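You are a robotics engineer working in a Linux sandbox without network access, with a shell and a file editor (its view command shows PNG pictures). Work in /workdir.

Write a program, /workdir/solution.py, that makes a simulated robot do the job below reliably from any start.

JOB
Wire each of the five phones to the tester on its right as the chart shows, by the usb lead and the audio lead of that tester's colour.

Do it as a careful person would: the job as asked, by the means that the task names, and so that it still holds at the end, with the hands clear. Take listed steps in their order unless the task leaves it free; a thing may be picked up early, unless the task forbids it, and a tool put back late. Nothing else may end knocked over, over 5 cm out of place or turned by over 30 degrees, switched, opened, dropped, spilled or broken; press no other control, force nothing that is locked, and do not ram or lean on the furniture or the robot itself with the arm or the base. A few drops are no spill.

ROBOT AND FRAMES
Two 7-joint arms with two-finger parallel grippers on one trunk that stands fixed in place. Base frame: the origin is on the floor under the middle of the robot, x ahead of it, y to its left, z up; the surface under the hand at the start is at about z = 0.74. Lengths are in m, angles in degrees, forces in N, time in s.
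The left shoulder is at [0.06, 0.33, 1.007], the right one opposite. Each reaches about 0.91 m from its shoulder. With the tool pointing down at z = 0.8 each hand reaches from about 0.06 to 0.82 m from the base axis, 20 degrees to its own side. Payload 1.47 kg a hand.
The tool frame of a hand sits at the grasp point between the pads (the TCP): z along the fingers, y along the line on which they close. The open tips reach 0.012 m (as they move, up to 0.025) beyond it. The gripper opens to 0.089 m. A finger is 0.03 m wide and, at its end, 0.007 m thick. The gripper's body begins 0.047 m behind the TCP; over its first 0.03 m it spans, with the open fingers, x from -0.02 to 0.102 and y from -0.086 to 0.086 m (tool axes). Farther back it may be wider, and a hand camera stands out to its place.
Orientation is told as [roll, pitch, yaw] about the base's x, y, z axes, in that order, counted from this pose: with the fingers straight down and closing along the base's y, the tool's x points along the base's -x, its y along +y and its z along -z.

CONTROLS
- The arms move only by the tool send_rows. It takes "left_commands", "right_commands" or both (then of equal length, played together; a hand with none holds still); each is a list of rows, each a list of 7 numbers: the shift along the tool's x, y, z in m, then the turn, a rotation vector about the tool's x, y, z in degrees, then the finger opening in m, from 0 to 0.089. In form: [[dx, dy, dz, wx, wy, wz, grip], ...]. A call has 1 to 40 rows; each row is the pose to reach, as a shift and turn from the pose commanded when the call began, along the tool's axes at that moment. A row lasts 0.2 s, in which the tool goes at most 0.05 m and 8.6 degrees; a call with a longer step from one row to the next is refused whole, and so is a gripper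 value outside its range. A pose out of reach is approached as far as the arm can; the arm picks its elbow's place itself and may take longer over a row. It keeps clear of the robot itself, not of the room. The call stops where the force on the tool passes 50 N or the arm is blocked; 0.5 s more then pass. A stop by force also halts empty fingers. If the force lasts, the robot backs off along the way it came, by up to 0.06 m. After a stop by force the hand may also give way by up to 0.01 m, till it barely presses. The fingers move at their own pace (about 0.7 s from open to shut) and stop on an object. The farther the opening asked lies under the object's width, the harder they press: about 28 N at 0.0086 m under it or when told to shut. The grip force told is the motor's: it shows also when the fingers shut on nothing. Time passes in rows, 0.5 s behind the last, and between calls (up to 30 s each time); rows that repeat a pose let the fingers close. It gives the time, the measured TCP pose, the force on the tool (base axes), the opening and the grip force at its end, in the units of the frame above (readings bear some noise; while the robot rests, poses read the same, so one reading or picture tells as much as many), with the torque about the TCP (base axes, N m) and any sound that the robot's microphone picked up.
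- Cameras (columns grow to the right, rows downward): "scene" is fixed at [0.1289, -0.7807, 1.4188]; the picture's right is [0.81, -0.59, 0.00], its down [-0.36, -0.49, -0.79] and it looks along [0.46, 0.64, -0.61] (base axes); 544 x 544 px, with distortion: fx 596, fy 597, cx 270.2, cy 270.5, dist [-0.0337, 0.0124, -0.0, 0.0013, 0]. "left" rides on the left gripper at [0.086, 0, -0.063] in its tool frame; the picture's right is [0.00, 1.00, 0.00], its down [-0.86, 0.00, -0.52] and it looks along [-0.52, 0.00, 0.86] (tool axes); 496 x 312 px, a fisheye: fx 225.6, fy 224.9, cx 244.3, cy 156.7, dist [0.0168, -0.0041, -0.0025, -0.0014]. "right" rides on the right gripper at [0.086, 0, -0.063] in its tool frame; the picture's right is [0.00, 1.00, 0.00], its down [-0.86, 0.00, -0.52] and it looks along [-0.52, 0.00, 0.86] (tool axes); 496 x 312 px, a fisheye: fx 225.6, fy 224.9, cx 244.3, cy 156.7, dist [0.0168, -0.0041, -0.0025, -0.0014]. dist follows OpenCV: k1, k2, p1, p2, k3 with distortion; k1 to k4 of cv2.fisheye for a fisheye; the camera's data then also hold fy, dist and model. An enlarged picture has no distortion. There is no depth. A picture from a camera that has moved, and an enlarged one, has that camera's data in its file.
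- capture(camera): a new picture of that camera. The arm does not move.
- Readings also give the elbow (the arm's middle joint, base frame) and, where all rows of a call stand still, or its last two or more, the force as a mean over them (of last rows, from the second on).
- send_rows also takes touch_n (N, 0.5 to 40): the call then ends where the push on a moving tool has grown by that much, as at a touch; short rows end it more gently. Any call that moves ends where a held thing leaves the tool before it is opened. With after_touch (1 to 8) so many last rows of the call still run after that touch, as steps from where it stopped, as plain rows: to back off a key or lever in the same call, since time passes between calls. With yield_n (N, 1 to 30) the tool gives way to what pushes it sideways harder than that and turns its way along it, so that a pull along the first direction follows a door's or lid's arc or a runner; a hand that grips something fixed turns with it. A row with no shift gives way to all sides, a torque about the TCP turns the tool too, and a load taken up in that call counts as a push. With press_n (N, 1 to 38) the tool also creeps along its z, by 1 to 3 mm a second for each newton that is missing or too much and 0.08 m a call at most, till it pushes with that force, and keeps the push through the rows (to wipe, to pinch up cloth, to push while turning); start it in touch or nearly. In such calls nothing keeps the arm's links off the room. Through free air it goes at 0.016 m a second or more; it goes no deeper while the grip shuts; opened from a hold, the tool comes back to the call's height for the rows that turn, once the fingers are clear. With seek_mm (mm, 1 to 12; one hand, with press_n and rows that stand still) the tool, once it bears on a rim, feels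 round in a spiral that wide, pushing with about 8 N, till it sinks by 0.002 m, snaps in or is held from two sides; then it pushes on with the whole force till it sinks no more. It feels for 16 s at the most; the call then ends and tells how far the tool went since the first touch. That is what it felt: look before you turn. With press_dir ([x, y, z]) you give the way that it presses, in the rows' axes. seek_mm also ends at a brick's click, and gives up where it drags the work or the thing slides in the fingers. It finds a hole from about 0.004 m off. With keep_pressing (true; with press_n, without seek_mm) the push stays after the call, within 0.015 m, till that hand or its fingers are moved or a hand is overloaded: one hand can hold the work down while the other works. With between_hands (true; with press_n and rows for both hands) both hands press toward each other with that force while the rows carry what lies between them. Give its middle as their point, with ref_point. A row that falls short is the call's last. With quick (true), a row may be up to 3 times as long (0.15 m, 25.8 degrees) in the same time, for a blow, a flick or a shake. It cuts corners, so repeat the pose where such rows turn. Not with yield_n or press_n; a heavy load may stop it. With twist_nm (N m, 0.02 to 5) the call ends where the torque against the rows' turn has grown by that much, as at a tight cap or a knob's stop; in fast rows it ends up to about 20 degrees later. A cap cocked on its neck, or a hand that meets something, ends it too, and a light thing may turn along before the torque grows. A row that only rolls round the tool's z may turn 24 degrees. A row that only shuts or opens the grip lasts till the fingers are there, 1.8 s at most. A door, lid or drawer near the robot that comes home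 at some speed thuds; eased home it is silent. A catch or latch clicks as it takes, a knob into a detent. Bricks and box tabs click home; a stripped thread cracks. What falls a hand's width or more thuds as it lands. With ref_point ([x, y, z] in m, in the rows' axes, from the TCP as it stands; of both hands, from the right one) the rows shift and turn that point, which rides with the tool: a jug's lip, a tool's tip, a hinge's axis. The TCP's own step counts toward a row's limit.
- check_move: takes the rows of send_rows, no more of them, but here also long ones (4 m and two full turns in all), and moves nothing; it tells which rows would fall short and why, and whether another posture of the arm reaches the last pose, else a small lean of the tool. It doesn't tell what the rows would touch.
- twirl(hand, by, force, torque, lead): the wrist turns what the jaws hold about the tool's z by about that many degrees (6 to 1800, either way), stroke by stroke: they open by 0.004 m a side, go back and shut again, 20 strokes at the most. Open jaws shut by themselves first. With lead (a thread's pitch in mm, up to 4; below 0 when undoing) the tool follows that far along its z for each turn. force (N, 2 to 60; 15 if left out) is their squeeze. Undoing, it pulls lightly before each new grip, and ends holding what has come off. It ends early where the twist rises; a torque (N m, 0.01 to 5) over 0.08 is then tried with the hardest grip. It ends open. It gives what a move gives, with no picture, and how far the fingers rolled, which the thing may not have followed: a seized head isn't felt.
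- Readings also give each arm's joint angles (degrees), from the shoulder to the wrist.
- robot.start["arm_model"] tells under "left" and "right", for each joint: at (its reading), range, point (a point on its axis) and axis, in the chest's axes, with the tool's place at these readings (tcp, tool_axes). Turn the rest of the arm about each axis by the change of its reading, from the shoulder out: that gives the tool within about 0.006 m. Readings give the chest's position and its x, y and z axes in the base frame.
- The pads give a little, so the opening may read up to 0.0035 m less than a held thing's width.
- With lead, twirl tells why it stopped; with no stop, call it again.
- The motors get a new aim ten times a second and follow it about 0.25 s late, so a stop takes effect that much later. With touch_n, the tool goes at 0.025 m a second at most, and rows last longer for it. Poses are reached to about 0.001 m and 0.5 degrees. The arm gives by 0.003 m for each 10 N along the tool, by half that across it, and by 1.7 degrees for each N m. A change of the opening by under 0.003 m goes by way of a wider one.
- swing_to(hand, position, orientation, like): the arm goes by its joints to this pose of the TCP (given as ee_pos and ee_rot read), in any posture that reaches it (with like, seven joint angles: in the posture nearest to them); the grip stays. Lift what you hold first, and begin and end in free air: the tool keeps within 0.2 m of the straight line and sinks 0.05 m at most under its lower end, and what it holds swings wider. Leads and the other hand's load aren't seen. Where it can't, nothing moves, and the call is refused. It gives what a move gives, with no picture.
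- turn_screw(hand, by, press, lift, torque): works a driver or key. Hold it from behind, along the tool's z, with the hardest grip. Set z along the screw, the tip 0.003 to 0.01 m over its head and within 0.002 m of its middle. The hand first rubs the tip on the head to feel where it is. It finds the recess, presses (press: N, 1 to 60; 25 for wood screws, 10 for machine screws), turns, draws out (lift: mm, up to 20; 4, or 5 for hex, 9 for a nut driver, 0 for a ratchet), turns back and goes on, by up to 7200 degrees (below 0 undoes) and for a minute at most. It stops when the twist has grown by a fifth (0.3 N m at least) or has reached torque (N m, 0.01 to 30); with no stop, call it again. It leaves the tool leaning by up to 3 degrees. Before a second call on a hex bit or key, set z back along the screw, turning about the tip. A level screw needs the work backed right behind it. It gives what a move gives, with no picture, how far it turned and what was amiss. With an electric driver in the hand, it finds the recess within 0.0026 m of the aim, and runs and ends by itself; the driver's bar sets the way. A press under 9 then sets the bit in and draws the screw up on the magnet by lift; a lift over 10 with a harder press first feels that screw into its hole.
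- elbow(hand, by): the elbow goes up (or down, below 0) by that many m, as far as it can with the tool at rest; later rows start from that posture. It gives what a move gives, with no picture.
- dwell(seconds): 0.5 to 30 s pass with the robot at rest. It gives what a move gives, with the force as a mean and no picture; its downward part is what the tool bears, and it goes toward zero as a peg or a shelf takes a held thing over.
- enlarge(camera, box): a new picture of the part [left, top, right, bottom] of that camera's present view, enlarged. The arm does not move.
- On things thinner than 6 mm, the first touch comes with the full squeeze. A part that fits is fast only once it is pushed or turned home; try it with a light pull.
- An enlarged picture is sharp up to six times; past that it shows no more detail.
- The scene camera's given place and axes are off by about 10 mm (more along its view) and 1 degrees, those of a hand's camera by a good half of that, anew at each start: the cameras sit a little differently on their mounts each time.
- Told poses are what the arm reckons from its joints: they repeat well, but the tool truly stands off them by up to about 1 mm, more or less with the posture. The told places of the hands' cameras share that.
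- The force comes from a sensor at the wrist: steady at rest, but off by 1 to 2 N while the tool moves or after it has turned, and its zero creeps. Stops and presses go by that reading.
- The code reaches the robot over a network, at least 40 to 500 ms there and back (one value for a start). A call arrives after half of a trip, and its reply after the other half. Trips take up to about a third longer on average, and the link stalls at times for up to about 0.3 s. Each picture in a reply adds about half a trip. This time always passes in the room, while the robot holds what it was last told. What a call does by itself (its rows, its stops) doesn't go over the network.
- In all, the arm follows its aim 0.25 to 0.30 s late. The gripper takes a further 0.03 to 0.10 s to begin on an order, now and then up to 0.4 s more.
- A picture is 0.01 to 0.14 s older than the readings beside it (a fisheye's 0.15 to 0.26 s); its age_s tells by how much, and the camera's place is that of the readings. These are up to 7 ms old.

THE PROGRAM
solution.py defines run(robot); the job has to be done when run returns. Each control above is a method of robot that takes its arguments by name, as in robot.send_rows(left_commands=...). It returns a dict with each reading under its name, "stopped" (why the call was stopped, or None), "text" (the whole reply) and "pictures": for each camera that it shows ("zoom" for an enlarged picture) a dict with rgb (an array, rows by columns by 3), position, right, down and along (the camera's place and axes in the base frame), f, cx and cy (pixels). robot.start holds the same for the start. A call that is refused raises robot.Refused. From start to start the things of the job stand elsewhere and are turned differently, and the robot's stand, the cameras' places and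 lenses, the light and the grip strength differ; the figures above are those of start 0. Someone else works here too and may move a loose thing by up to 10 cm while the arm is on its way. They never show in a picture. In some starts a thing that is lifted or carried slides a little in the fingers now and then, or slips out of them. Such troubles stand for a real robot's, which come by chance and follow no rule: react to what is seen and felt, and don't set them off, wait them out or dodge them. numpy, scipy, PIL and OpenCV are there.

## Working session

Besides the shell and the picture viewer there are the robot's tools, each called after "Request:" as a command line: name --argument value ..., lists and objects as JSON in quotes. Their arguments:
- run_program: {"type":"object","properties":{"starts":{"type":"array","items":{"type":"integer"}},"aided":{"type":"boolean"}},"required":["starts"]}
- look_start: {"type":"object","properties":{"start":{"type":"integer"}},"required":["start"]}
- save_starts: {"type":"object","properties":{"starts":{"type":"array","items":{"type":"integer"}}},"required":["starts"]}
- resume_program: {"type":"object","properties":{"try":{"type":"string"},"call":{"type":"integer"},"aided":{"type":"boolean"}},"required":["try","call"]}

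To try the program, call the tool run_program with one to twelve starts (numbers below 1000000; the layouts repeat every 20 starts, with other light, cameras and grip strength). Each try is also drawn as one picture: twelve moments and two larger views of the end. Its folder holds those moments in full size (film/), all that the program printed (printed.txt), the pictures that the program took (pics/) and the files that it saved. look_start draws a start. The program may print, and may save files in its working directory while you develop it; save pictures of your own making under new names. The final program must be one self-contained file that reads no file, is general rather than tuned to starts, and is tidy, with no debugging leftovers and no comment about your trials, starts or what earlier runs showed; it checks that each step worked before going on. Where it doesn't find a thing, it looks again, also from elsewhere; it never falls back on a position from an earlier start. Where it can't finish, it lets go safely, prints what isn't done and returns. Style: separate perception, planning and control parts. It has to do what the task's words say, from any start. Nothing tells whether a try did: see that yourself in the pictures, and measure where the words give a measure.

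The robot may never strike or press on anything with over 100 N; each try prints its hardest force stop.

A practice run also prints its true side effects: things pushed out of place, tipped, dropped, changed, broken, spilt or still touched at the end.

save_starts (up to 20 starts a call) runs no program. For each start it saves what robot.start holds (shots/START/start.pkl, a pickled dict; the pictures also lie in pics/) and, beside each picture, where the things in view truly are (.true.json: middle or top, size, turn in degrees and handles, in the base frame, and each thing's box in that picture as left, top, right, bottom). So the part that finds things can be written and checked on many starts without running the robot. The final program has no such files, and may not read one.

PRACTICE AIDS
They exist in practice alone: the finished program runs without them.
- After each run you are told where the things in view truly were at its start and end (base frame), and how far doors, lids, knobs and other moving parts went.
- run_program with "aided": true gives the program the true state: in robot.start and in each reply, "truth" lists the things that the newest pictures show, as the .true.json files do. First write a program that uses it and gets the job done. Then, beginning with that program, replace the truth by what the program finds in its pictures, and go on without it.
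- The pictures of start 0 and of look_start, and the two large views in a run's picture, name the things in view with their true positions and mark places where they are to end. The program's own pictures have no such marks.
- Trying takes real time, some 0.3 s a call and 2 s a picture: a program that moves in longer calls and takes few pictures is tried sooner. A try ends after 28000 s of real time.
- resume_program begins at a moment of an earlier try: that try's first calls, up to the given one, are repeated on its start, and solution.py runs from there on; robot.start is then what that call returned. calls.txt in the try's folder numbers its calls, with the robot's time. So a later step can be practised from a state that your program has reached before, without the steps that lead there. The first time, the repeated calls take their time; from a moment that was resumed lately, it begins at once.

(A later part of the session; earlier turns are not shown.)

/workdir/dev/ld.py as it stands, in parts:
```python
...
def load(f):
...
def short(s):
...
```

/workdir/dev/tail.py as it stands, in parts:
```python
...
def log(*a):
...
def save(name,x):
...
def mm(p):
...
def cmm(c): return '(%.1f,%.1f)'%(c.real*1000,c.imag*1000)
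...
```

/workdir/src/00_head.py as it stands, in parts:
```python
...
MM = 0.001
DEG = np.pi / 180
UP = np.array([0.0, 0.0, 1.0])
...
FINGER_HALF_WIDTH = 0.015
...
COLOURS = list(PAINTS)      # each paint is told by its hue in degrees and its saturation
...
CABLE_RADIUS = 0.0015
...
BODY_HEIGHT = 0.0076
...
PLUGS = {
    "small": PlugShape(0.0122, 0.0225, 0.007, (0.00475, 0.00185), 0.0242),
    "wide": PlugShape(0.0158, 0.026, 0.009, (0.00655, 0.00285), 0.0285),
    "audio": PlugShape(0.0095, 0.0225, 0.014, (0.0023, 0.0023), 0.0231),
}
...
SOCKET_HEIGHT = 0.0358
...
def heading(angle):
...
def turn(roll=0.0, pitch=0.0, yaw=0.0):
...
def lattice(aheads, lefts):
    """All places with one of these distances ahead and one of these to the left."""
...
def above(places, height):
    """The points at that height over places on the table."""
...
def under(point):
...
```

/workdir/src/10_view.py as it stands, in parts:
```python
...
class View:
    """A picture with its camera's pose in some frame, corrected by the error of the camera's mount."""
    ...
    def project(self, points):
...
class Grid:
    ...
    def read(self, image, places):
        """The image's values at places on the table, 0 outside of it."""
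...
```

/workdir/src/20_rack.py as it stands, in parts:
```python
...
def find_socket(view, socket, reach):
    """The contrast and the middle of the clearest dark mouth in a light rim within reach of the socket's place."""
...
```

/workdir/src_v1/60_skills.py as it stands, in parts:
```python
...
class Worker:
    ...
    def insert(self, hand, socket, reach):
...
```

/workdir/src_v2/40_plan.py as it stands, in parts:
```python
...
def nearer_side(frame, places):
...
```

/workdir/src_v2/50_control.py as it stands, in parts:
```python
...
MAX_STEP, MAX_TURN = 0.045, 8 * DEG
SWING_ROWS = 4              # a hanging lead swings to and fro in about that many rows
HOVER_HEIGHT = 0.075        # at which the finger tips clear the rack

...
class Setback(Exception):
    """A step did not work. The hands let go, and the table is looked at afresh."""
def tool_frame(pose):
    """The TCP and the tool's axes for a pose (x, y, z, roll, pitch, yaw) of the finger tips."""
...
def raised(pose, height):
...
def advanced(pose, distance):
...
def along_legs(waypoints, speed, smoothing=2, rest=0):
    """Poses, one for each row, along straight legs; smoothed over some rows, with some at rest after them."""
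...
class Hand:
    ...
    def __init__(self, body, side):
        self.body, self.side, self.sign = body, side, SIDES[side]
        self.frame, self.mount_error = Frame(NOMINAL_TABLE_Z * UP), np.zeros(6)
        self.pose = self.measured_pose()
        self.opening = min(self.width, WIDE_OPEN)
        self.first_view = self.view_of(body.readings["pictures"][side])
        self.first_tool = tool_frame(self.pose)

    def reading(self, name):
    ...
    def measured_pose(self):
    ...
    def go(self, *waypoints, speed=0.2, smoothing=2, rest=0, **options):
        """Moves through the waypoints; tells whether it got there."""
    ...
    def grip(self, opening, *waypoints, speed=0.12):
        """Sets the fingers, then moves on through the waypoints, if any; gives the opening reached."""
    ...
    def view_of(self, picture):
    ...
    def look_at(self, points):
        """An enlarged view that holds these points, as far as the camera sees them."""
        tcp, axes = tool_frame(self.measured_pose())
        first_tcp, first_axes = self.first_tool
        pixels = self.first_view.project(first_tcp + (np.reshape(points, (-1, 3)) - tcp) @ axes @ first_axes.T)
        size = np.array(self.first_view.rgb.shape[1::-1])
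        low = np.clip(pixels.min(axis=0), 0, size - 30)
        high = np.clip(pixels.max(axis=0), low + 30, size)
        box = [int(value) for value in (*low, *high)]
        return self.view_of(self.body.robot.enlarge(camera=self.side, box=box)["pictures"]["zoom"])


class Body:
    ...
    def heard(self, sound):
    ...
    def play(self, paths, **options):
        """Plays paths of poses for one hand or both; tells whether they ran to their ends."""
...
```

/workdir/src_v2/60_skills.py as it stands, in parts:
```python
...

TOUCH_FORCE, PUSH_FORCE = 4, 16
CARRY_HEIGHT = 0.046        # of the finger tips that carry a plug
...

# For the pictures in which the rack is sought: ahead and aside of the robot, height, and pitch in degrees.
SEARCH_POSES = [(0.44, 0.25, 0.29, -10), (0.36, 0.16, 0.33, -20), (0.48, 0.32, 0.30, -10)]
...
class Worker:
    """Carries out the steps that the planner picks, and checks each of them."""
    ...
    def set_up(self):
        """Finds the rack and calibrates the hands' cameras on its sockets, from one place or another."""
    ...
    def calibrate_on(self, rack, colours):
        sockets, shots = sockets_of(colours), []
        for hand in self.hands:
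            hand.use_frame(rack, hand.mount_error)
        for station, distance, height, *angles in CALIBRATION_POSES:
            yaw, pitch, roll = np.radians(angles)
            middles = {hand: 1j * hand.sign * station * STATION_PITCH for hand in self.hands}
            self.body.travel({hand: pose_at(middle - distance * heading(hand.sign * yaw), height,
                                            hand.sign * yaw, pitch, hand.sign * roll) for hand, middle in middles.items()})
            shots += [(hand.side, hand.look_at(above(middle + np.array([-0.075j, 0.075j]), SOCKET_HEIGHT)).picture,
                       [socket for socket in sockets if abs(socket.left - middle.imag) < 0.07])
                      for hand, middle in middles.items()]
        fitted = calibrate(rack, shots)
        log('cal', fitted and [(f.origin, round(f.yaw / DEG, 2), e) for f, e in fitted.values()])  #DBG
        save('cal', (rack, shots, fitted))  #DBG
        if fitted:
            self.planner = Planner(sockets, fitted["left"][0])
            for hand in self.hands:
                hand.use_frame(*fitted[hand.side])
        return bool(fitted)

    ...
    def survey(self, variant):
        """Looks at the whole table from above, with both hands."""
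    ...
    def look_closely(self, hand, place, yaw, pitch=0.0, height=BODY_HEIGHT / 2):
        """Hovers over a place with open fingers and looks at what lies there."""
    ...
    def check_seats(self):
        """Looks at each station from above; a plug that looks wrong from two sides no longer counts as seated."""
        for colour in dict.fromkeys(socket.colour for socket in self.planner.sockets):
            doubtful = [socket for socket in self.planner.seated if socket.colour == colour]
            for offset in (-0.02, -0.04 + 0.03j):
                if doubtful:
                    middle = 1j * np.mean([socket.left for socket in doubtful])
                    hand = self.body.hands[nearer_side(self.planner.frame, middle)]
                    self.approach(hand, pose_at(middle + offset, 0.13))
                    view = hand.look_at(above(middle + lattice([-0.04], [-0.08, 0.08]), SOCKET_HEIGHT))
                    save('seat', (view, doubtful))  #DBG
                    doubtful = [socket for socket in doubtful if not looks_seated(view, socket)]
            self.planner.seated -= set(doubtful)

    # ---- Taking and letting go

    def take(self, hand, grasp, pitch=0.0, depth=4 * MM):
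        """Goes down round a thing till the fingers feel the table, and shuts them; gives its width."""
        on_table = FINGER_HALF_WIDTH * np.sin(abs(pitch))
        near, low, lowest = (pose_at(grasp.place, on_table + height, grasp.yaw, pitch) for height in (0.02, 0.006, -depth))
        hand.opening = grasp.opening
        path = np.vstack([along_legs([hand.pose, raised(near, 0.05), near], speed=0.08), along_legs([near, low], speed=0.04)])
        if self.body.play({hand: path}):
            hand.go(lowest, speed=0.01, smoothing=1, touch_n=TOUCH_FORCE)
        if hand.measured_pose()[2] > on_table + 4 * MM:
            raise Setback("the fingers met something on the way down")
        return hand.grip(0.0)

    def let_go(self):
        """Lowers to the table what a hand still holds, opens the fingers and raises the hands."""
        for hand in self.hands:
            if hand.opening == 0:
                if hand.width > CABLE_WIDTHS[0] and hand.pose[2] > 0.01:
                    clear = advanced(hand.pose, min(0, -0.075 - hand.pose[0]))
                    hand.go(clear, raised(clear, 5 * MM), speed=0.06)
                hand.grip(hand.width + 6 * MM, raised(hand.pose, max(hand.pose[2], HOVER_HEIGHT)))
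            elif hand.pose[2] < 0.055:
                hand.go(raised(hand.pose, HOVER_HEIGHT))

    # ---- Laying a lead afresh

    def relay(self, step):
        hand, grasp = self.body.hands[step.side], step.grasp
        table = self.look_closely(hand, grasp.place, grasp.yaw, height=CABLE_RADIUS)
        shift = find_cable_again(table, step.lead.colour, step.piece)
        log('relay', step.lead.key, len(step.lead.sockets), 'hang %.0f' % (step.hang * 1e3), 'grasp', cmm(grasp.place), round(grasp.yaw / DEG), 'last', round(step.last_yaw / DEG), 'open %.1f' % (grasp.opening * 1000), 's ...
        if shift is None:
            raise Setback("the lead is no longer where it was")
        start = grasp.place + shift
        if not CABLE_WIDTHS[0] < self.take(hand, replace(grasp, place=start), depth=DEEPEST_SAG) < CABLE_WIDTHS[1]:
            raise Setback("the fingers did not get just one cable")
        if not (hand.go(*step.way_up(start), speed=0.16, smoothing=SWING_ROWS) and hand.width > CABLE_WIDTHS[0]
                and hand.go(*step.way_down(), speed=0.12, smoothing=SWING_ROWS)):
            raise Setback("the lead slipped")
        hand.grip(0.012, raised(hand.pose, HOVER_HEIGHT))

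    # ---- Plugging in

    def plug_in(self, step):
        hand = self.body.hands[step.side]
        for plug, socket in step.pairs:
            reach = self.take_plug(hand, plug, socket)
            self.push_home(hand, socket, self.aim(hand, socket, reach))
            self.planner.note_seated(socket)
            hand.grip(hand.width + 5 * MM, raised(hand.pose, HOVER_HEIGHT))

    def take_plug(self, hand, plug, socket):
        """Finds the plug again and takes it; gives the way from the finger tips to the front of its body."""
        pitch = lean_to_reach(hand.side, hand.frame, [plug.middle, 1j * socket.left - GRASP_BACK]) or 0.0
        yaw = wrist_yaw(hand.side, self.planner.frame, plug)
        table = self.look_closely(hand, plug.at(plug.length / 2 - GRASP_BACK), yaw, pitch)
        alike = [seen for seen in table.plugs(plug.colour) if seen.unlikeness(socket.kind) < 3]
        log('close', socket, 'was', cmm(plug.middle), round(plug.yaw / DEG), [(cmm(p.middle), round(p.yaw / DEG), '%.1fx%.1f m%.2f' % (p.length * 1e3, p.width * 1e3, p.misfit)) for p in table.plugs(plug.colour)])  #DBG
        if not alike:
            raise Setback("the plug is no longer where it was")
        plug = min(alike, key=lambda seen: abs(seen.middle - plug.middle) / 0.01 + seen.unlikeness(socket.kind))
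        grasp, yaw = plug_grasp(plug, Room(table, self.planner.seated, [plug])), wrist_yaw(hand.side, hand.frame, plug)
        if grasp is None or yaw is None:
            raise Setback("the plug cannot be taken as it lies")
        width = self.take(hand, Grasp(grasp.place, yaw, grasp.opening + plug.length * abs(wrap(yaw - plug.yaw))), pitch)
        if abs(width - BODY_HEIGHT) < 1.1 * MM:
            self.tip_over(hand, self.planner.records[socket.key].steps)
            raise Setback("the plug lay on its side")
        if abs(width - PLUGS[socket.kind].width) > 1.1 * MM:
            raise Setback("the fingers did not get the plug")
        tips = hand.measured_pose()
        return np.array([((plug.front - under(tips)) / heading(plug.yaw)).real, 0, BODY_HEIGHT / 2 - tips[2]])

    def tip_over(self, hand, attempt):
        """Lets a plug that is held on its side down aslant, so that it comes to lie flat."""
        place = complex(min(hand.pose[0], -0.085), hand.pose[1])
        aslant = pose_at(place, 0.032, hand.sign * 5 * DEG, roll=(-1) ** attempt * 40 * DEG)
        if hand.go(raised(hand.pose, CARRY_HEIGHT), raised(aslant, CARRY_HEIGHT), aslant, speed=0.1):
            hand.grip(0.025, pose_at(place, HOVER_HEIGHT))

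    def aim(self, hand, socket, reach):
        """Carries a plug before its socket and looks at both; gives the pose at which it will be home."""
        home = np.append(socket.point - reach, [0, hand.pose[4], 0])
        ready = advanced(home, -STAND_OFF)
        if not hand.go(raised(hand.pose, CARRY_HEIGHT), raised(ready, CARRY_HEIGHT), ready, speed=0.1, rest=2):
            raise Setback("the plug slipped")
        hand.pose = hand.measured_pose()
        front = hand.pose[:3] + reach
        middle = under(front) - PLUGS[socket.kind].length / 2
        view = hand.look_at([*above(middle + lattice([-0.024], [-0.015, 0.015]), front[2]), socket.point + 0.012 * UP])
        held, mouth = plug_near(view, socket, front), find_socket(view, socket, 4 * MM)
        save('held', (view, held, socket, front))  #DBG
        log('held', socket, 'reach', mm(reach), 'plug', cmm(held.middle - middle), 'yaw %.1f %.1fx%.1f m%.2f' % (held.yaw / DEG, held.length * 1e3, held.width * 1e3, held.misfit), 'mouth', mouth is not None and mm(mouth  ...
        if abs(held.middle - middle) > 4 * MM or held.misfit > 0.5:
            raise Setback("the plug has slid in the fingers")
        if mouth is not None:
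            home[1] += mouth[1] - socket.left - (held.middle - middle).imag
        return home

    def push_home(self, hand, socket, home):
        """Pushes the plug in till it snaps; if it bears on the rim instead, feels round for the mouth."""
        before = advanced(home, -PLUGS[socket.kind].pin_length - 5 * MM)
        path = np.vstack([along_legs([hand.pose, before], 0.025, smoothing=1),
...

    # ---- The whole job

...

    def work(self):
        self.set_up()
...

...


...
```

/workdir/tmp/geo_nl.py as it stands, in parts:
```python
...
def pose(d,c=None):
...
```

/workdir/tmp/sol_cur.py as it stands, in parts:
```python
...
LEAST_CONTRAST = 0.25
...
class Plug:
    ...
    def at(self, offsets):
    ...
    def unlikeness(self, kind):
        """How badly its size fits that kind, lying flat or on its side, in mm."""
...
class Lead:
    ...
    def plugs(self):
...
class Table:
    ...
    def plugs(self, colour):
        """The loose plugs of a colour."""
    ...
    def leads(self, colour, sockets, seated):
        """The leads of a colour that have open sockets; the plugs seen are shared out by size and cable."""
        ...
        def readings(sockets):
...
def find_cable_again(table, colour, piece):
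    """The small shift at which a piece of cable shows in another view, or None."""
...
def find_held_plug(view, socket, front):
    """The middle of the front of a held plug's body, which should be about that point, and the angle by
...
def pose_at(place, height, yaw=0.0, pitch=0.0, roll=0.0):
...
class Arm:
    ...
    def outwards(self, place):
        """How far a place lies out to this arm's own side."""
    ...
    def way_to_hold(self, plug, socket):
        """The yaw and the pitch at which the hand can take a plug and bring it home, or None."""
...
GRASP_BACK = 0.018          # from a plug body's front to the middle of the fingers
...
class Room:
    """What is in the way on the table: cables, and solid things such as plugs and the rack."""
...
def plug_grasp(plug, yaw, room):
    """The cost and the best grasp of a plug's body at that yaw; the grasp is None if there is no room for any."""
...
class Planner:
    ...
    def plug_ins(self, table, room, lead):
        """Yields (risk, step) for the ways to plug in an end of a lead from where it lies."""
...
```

```bash
cd /workdir; cat > dev/ed.py <<'E'
def sub(f,*pairs):
    f='/workdir/src/'+f; s=open(f).read()
    for a,b in pairs:
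        assert s.count(a)==1,(f,a,s.count(a))
        s=s.replace(a,b)
    open(f,'w').write(s)
def between(f,a,b,new):
    f='/workdir/src/'+f; s=open(f).read(); i=s.index(a); j=s.index(b,i) if b else len(s)
    open(f,'w').write(s[:i]+new+s[j:])
E
python3 - <<'E'
import sys; sys.path.insert(0,'dev')
from ed import *
sub('50_control.py',
 ("SWING_ROWS = 4              # a hanging lead swings to and fro in about that many rows\n",""),
 ('''        self.first_view = self.view_of(body.readings["pictures"][side])
        self.first_tool = tool_frame(self.pose)
''','''        self.first_sight = body.readings["pictures"][side], self.frame, tool_frame(self.pose)
'''),
 ('''        first_tcp, first_axes = self.first_tool
        pixels = self.first_view.project(first_tcp + (np.reshape(points, (-1, 3)) - tcp) @ axes @ first_axes.T)
        size = np.array(self.first_view.rgb.shape[1::-1])
''','''        picture, first_frame, (first_tcp, first_axes) = self.first_sight
        as_at_first = first_tcp + (np.reshape(points, (-1, 3)) - tcp) @ axes @ first_axes.T
        pixels = View(picture, first_frame, self.mount_error).project(as_at_first)
        size = np.array(picture["rgb"].shape[1::-1])
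'''))
between('60_skills.py','TOUCH_FORCE, PUSH_FORCE','# For the pictures in which','''TOUCH_FORCE, SNAG_FORCE, PUSH_FORCE = 4, 6, 16
DEEPEST_SAG = 0.014         # of a cable that lies beyond the table's edge
STEEPEST_PITCH = -27 * DEG  # of a hand before a socket
ROUNDS = 90

''')
sub('60_skills.py',
 ("hand.look_at(above(middle + np.array([-0.075j, 0.075j]), SOCKET_HEIGHT))","hand.look_at(above(middle + np.array([-0.08j, 0.08j]), SOCKET_HEIGHT))"),
 ("hand = self.body.hands[nearer_side(self.planner.frame, middle)]","hand = self.body.hands[max(self.planner.arms, key=lambda arm: arm.outwards(middle)).side]"))
between('60_skills.py','    # ---- Taking and letting go','    def work(self)','''    # ---- Taking and letting go

    def take(self, hand, grasp, pitch=0.0, depth=4 * MM):
        """Goes down round a thing, to the grasp's height or till the fingers feel the table, and shuts
        them; gives its width."""
        corner = FINGER_HALF_WIDTH * np.sin(abs(pitch))
        heights = 0.02, 0.008, grasp.height or -depth
        near, low, lowest = (pose_at(grasp.place, corner + height, grasp.yaw, pitch) for height in heights)
        hand.opening = grasp.opening
        path = np.vstack([along_legs([hand.pose, raised(near, 0.05), near], speed=0.08), along_legs([near, low], speed=0.04)])
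        if self.body.play({hand: path}):
            hand.go(lowest, speed=0.01, smoothing=1, touch_n=TOUCH_FORCE)
        if hand.measured_pose()[2] > corner + 4.5 * MM:
            raise Setback("the fingers did not get down to the table")
        return hand.grip(0.0)

    def carry(self, hand, *waypoints):
        """Moves what a hand holds, gently enough that a snagged cable pulls no plug out."""
        width = hand.width
        if not hand.go(*waypoints, rest=1, touch_n=SNAG_FORCE):
            raise Setback("the lead is caught or has slipped")
        if hand.width < 0.6 * width:
            raise Setback("the lead has slipped")

    def put_down(self, hand):
        """Lowers to the table what a hand holds, opens the fingers and raises them."""
        if hand.width > 0.8 * MM and hand.pose[2] > 5 * MM:
            hand.go(raised(hand.pose, 2 * MM), touch_n=TOUCH_FORCE)
        self.release(hand)

    def release(self, hand):
        hand.grip(hand.width + 5 * MM, raised(hand.pose, max(hand.pose[2], HOVER_HEIGHT)))

    def let_go(self):
        """Ends whatever the hands were doing; a plug is put down clear of the rack."""
        for hand in self.hands:
            if hand.opening < hand.width:
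                if hand.pose[2] > 0.02 and hand.pose[0] > -0.09:
                    hand.go(advanced(hand.pose, -0.09 - hand.pose[0]), speed=0.04)
                self.put_down(hand)
            elif hand.pose[2] < 0.055:
                hand.go(raised(hand.pose, HOVER_HEIGHT))

    # ---- Moving a lead

    def move(self, step):
        hand, grasp = self.body.hands[step.arm.side], step.grasp
        table = self.look_closely(hand, grasp.place, grasp.yaw, height=CABLE_RADIUS)
        shift = find_cable_again(table, step.end.socket.colour, step.piece)
        log('move', short(step), 'grasp', cmm(grasp.place), round(grasp.yaw / DEG), 'open %.1f' % (grasp.opening * 1000), grasp.height, 'shift', shift is not None and cmm(shift), 'landing', cmm(step.landing))  #DBG
        if shift is None:
            raise Setback("the lead is no longer where it was")
        width = self.take(hand, replace(grasp, place=grasp.place + shift), depth=DEEPEST_SAG)
        if not 0.27 * step.width < width < step.width + 1.1 * MM:
            raise Setback("the fingers did not get just that lead")
        self.carry(hand, *step.way)
        self.put_down(hand)

    # ---- Plugging in

    def plug_in(self, step):
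        hand, socket = self.body.hands[step.arm.side], step.end.socket
        reach = self.take_plug(hand, step)
        self.push_home(hand, socket, self.aim(hand, socket, reach))
        self.release(hand)

    def take_plug(self, hand, step):
        """Finds the plug again and takes it; gives the way from the finger tips to the front of its body."""
        plug, socket = step.end.plug, step.end.socket
        table = self.look_closely(hand, plug.at(plug.length / 2 - GRASP_BACK), *step.arm.way_to_hold(plug, socket))
        alike = [seen for seen in table.plugs(plug.colour) if seen.unlikeness(socket.kind) < plug.unlikeness(socket.kind) + 2]
        log('close', short(step), 'was', cmm(plug.middle), round(plug.yaw / DEG), [(cmm(p.middle), round(p.yaw / DEG), '%.1fx%.1f m%.2f' % (p.length * 1e3, p.width * 1e3, p.misfit)) for p in table.plugs(plug.colour)])  #DBG
        if not alike:
            raise Setback("the plug is no longer where it was")
        plug = min(alike, key=lambda seen: abs(seen.middle - plug.middle) / 0.01 + seen.unlikeness(socket.kind))
        hold = step.arm.way_to_hold(plug, socket)
        grasp = hold and plug_grasp(plug, hold[0], Room(table, self.planner.seated))[1]
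        if not grasp:
            raise Setback("the plug cannot be taken as it lies")
        log('grasp', 'open %.1f' % (grasp.opening * 1000), grasp.height, np.round(np.degrees(hold)))  #DBG
        width = self.take(hand, grasp, hold[1])
        on_its_side = abs(width - BODY_HEIGHT) < 1.1 * MM
        if on_its_side and socket.kind != "audio":
            self.tip_over(hand, self.planner.records[socket.key].steps)
            raise Setback("the plug lay on its side")
        if not on_its_side and abs(width - PLUGS[socket.kind].width) > 1.1 * MM:
            raise Setback("the fingers did not get just the plug")
        tips, height = hand.measured_pose(), PLUGS[socket.kind].width if on_its_side else BODY_HEIGHT
        return np.array([((plug.front - under(tips)) / heading(plug.yaw)).real, 0, height / 2 - tips[2]])

    def tip_over(self, hand, attempt):
        """Lets a plug that is held on its side down aslant, so that it comes to lie flat."""
        place = complex(min(hand.pose[0], -0.085), hand.pose[1])
        aslant = pose_at(place, 0.032, hand.sign * 5 * DEG, roll=(-1) ** attempt * 40 * DEG)
        self.carry(hand, raised(hand.pose, CARRY_HEIGHT), raised(aslant, CARRY_HEIGHT), aslant)
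        hand.grip(0.025, pose_at(place, HOVER_HEIGHT))

    def aim(self, hand, socket, reach):
        """Carries a plug before its socket and looks at both; gives the pose at which it will be home and level."""
        pitch = hand.pose[4]
        ready = advanced(np.append(socket.point - reach, [0, pitch, 0]), -0.046 + 0.1 * pitch)
        self.carry(hand, raised(hand.pose, CARRY_HEIGHT), raised(ready, CARRY_HEIGHT), ready)
        hand.pose = hand.measured_pose()
        front = hand.pose[:3] + reach
        view = hand.look_at([*above(under(front) + lattice([-0.04], [-0.015, 0.015]), front[2]), socket.point + 0.014 * UP])
        save('held', (view, None, socket, front))  #DBG
        held = find_held_plug(view, socket, front)
        if held is None:
            raise Setback("the plug has slid in the fingers")
        contrast, mouth = find_socket(view, socket, 3 * MM)
        log('held', 'reach', mm(reach), 'plug', mm(held[0] - front), 'droop %.1f' % (held[1] / DEG), 'mouth', contrast > LEAST_CONTRAST and mm(mouth - socket.point))  #DBG
        front, droop = held
        tilt = max(-droop, STEEPEST_PITCH - pitch) if abs(droop) > 2.5 * DEG else 0
        target = above(1j * (mouth[1] if contrast > LEAST_CONTRAST else socket.left), SOCKET_HEIGHT)
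        return np.append(target - turn(pitch=tilt) @ (front - hand.pose[:3]), [0, pitch + tilt, 0])

    def push(self, hand, home, *lead_in):
        """Pushes on towards a pose and a little beyond; tells whether the plug snapped in."""
        start = [hand.pose, *lead_in]
        path = along_legs([start[-1], advanced(home, 7 * MM)], 0.01, smoothing=1)
        self.body.play({hand: np.vstack([along_legs(start, 0.025, smoothing=1), path]) if lead_in else path}, touch_n=PUSH_FORCE)
        log('push', self.body.heard("snap"), mm(hand.measured_pose() - home))  #DBG
        return self.body.heard("snap")

    def seek(self, hand, home):
        """Feels round for the mouth with a plug that bears on the rim; tells whether it snapped in."""
        ahead = tool_frame(hand.pose)[1][0]
        self.body.play({hand: hand.pose[None]}, press_n=PUSH_FORCE, seek_mm=4, press_dir=ahead.tolist())
        hand.pose = hand.measured_pose()
        log('seek', self.body.heard("snap"), mm(hand.measured_pose() - home))  #DBG
        return self.body.heard("snap")

    def push_home(self, hand, socket, home):
        """Pushes the plug in till it snaps."""
        pin_length = PLUGS[socket.kind].pin_length
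        snapped = self.push(hand, home, advanced(home, -pin_length - 5 * MM))
        if not snapped and hand.pose[0] < home[0] - pin_length / 2 and hand.width > 6 * MM:
            snapped = self.seek(hand, home)
        if not snapped:
            raise Setback("the plug did not go in")
        hand.go(hand.measured_pose(), smoothing=1)

    # ---- The whole job

    def attempt(self, step):
        """Carries out a step; tells whether it worked."""
        try:
            self.move(step) if isinstance(step, Move) else self.plug_in(step)
        except Setback as setback:
            log('SETBACK', short(step), setback)  #DBG
            self.let_go()
            return False
        return True

''')
E
cat > dev/main8.py <<'E'
def run(robot):
    w=Worker(robot); w.set_up(); B=w.body
    kind=['audio','wide','small'][int(round(abs(robot.start['left_ee_pos'][0])*1e4))%3]
    g=globals(); old=g['plug_grasp']
    tests=[(0.003,0,''),(0.0045,0,''),(None,7,'light'),(None,7,'free'),(None,12,'light'),(None,12,'free'),(None,12,'tilt'),(0.003,-6,'light')]
    sock=None
    for height,err,how in tests:
        table=w.survey(0); P=w.planner; room=Room(table,P.seated)
        offers=[(r+0.0*abs(s.end.plug.middle-1j*s.end.socket.left)*20,s) for c in COLOURS for l in table.leads(c,P.sockets,P.seated) if l.paths for r,s in P.plug_ins(table,room,l) if s.end.socket.kind==kind and sock in (None,s.end.socket)]
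        if not offers: print('no offer'); sock=None; continue
        step=min(offers,key=lambda o:o[0])[1]; sock=step.end.socket; hand=B.hands[step.arm.side]
        g['plug_grasp']=lambda *a:(lambda c,gr:(c,gr and replace(gr,height=height)))(*old(*a))
        out=[kind,height,err,how]
        try:
            reach=w.take_plug(hand,step); g['plug_grasp']=old
            out.append('z%.1f w%.1f'%(hand.measured_pose()[2]*1e3,hand.width*1e3))
            home=w.aim(hand,sock,reach); pin=PLUGS[kind].pin_length; out.append('tilt%.0f'%(home[4]/DEG))
            def about(pose,point,a): return np.append(point+turn(pitch=a)@(pose[:3]-point),[0,pose[4]+a,0])
            h2=about(home,sock.point+[pin,0,0],err*DEG)
            def st(tag,s): out.append('%s%s%.1f'%(tag,'+' if s else '-',(hand.measured_pose()[0]-h2[0])*1e3)); return s
            s=st('push',w.push(hand,h2,advanced(h2,-pin-5*MM)))
            if not s and hand.pose[0]<h2[0]-pin/2: s=st('seek',w.seek(hand,h2))
            for k in range(3):
                if s or not how: break
                here=hand.measured_pose(); width=hand.width
                if how=='light':
                    hand.go(advanced(here,-1.5*MM),smoothing=1); hand.grip(width-1.5*MM)
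                    hand.go(advanced(hand.pose,3.5*MM),speed=0.005,smoothing=1,touch_n=12); s=st('L(F%.0f)'%hand.reading('finger_force'),B.heard('snap'))
                    hand.grip(0)
                elif how=='free':
                    hand.go(advanced(here,-1.5*MM),smoothing=1); hand.grip(width+3*MM); hand.go(np.array([hand.pose[0]-2*MM,*home[1:]])); hand.grip(0); out.append('w%.1f'%(hand.width*1e3))
                elif how=='tilt':
                    hand.go(advanced(here,-1.5*MM),smoothing=1); hand.go(about(hand.pose,sock.point+[0.003,0,0],-6*DEG),speed=0.01,touch_n=20)
                if not s: s=st('push',w.push(hand,np.array([h2[0],*hand.pose[1:]])))
            hand.go(hand.measured_pose(),smoothing=1)
            hand.go(advanced(hand.pose,-0.03),speed=0.03)
            r=w.aim(hand,sock,reach); out.append('after tilt%.0f dx%.1f dz%.1f'%((r[4]-hand.pose[4])/DEG,(r[0]-home[0])*1e3,(r[2]-home[2])*1e3))
            hand.go(raised(np.append(hand.pose[:3],[0,r[4],0]),0.04))
        except Setback as e: out.append(str(e))
        g['plug_grasp']=old; w.let_go(); print(*out); log('TEST',*out)
E
dev/mk.sh main8; python3 - <<'E'
import pickle,glob
for s in range(20):
    d=pickle.load(open(f'/workdir/shots/{s}/start.pkl','rb')); print(s,['audio','wide','small'][int(round(abs(d['left_ee_pos'][0])*1e4))%3],end='; ')
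E
```

```text
0 wide; 1 wide; 2 wide; 3 small; 4 wide; 5 small; 6 wide; 7 small; 8 audio; 9 audio; 10 wide; 11 audio; 12 audio; 13 wide; 14 small; 15 wide; 16 wide; 17 small; 18 audio; 19 audio; 
```

```bash
cd /workdir && ls -la . src dev && wc -l src/* && cat dev/mk.sh
```

```text
.:
total 128
drwxr-xr-x 11 agent agent  4096 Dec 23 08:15 .
drwxr-xr-x 22 root  root   4096 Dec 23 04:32 ..
drwxr-xr-x  2 agent agent  4096 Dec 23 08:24 dev
drwxr-xr-x  2 agent agent  4096 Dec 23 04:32 pics
drwxr-xr-x 20 agent agent  4096 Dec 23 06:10 runs
drwxr-xr-x 22 agent agent  4096 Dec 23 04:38 shots
-rw-r--r--  1 agent agent 82970 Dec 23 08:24 solution.py
drwxr-xr-x  2 agent agent  4096 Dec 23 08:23 src
drwxr-xr-x  2 agent agent  4096 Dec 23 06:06 src_v1
drwxr-xr-x  2 agent agent  4096 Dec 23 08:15 src_v2
drwxr-xr-x  3 agent agent  4096 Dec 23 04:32 start0
drwxr-xr-x  2 agent agent  4096 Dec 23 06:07 tmp

dev:
total 124
drwxr-xr-x  2 agent agent 4096 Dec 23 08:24 .
drwxr-xr-x 11 agent agent 4096 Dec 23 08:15 ..
-rw-r--r--  1 agent agent 1065 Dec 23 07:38 an.py
-rw-r--r--  1 agent agent 1183 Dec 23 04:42 e2.py
-rw-r--r--  1 agent agent  958 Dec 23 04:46 e3.py
-rw-r--r--  1 agent agent 1092 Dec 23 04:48 e4.py
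-rw-r--r--  1 agent agent 1392 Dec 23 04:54 e5.py
-rw-r--r--  1 agent agent 2097 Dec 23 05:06 e6.py
-rw-r--r--  1 agent agent 1907 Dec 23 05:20 e7.py
-rw-r--r--  1 agent agent  331 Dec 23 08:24 ed.py
-rw-r--r--  1 agent agent 1285 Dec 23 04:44 geo.py
-rwxr-xr-x  1 agent agent  345 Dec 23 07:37 hl.sh
-rw-r--r--  1 agent agent 1595 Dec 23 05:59 ik.py
-rw-r--r--  1 agent agent 1766 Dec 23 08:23 ld.py
-rw-r--r--  1 agent agent  324 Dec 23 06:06 main1.py
-rw-r--r--  1 agent agent 3029 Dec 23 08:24 main8.py
-rwxr-xr-x  1 agent agent  207 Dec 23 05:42 mk.sh
-rw-r--r--  1 agent agent  907 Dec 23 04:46 mont.py
-rw-r--r--  1 agent agent  854 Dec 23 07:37 sh.py
-rw-r--r--  1 agent agent  385 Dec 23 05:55 showclose.py
-rw-r--r--  1 agent agent 1086 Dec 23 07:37 sv.py
-rw-r--r--  1 agent agent 1118 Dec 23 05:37 t.py
-rw-r--r--  1 agent agent 1151 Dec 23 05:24 t_cal.py
-rw-r--r--  1 agent agent  890 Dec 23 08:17 t_cal2.py
-rw-r--r--  1 agent agent 1139 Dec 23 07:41 t_held.py
-rw-r--r--  1 agent agent 2067 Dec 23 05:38 t_per.py
-rw-r--r--  1 agent agent  700 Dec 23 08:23 t_plan.py
-rw-r--r--  1 agent agent  995 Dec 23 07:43 t_second.py
-rw-r--r--  1 agent agent  886 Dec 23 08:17 t_sleeve.py
-rw-r--r--  1 agent agent 1123 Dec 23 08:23 tail.py
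-rw-r--r--  1 agent agent 1818 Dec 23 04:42 xlib.py

src:
total 100
drwxr-xr-x  2 agent agent  4096 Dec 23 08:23 .
drwxr-xr-x 11 agent agent  4096 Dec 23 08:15 ..
-rw-r--r--  1 agent agent  4985 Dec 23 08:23 00_head.py
-rw-r--r--  1 agent agent  6020 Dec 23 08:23 10_view.py
-rw-r--r--  1 agent agent  7040 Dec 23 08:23 20_rack.py
-rw-r--r--  1 agent agent 16047 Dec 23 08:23 30_leads.py
-rw-r--r--  1 agent agent 18947 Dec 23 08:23 40_plan.py
-rw-r--r--  1 agent agent  8933 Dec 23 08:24 50_control.py
-rw-r--r--  1 agent agent 16846 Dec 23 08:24 60_skills.py
  146 src/00_head.py
  124 src/10_view.py
  126 src/20_rack.py
  311 src/30_leads.py
  362 src/40_plan.py
  183 src/50_control.py
  309 src/60_skills.py
 1561 total
#!/bin/bash
cd /workdir && cat src/*.py dev/tail.py dev/${1:-main1}.py > solution.py && python3 -c "import ast;ast.parse(open('solution.py').read())" && (python3 -m pyflakes solution.py 2>/dev/null || true)
```

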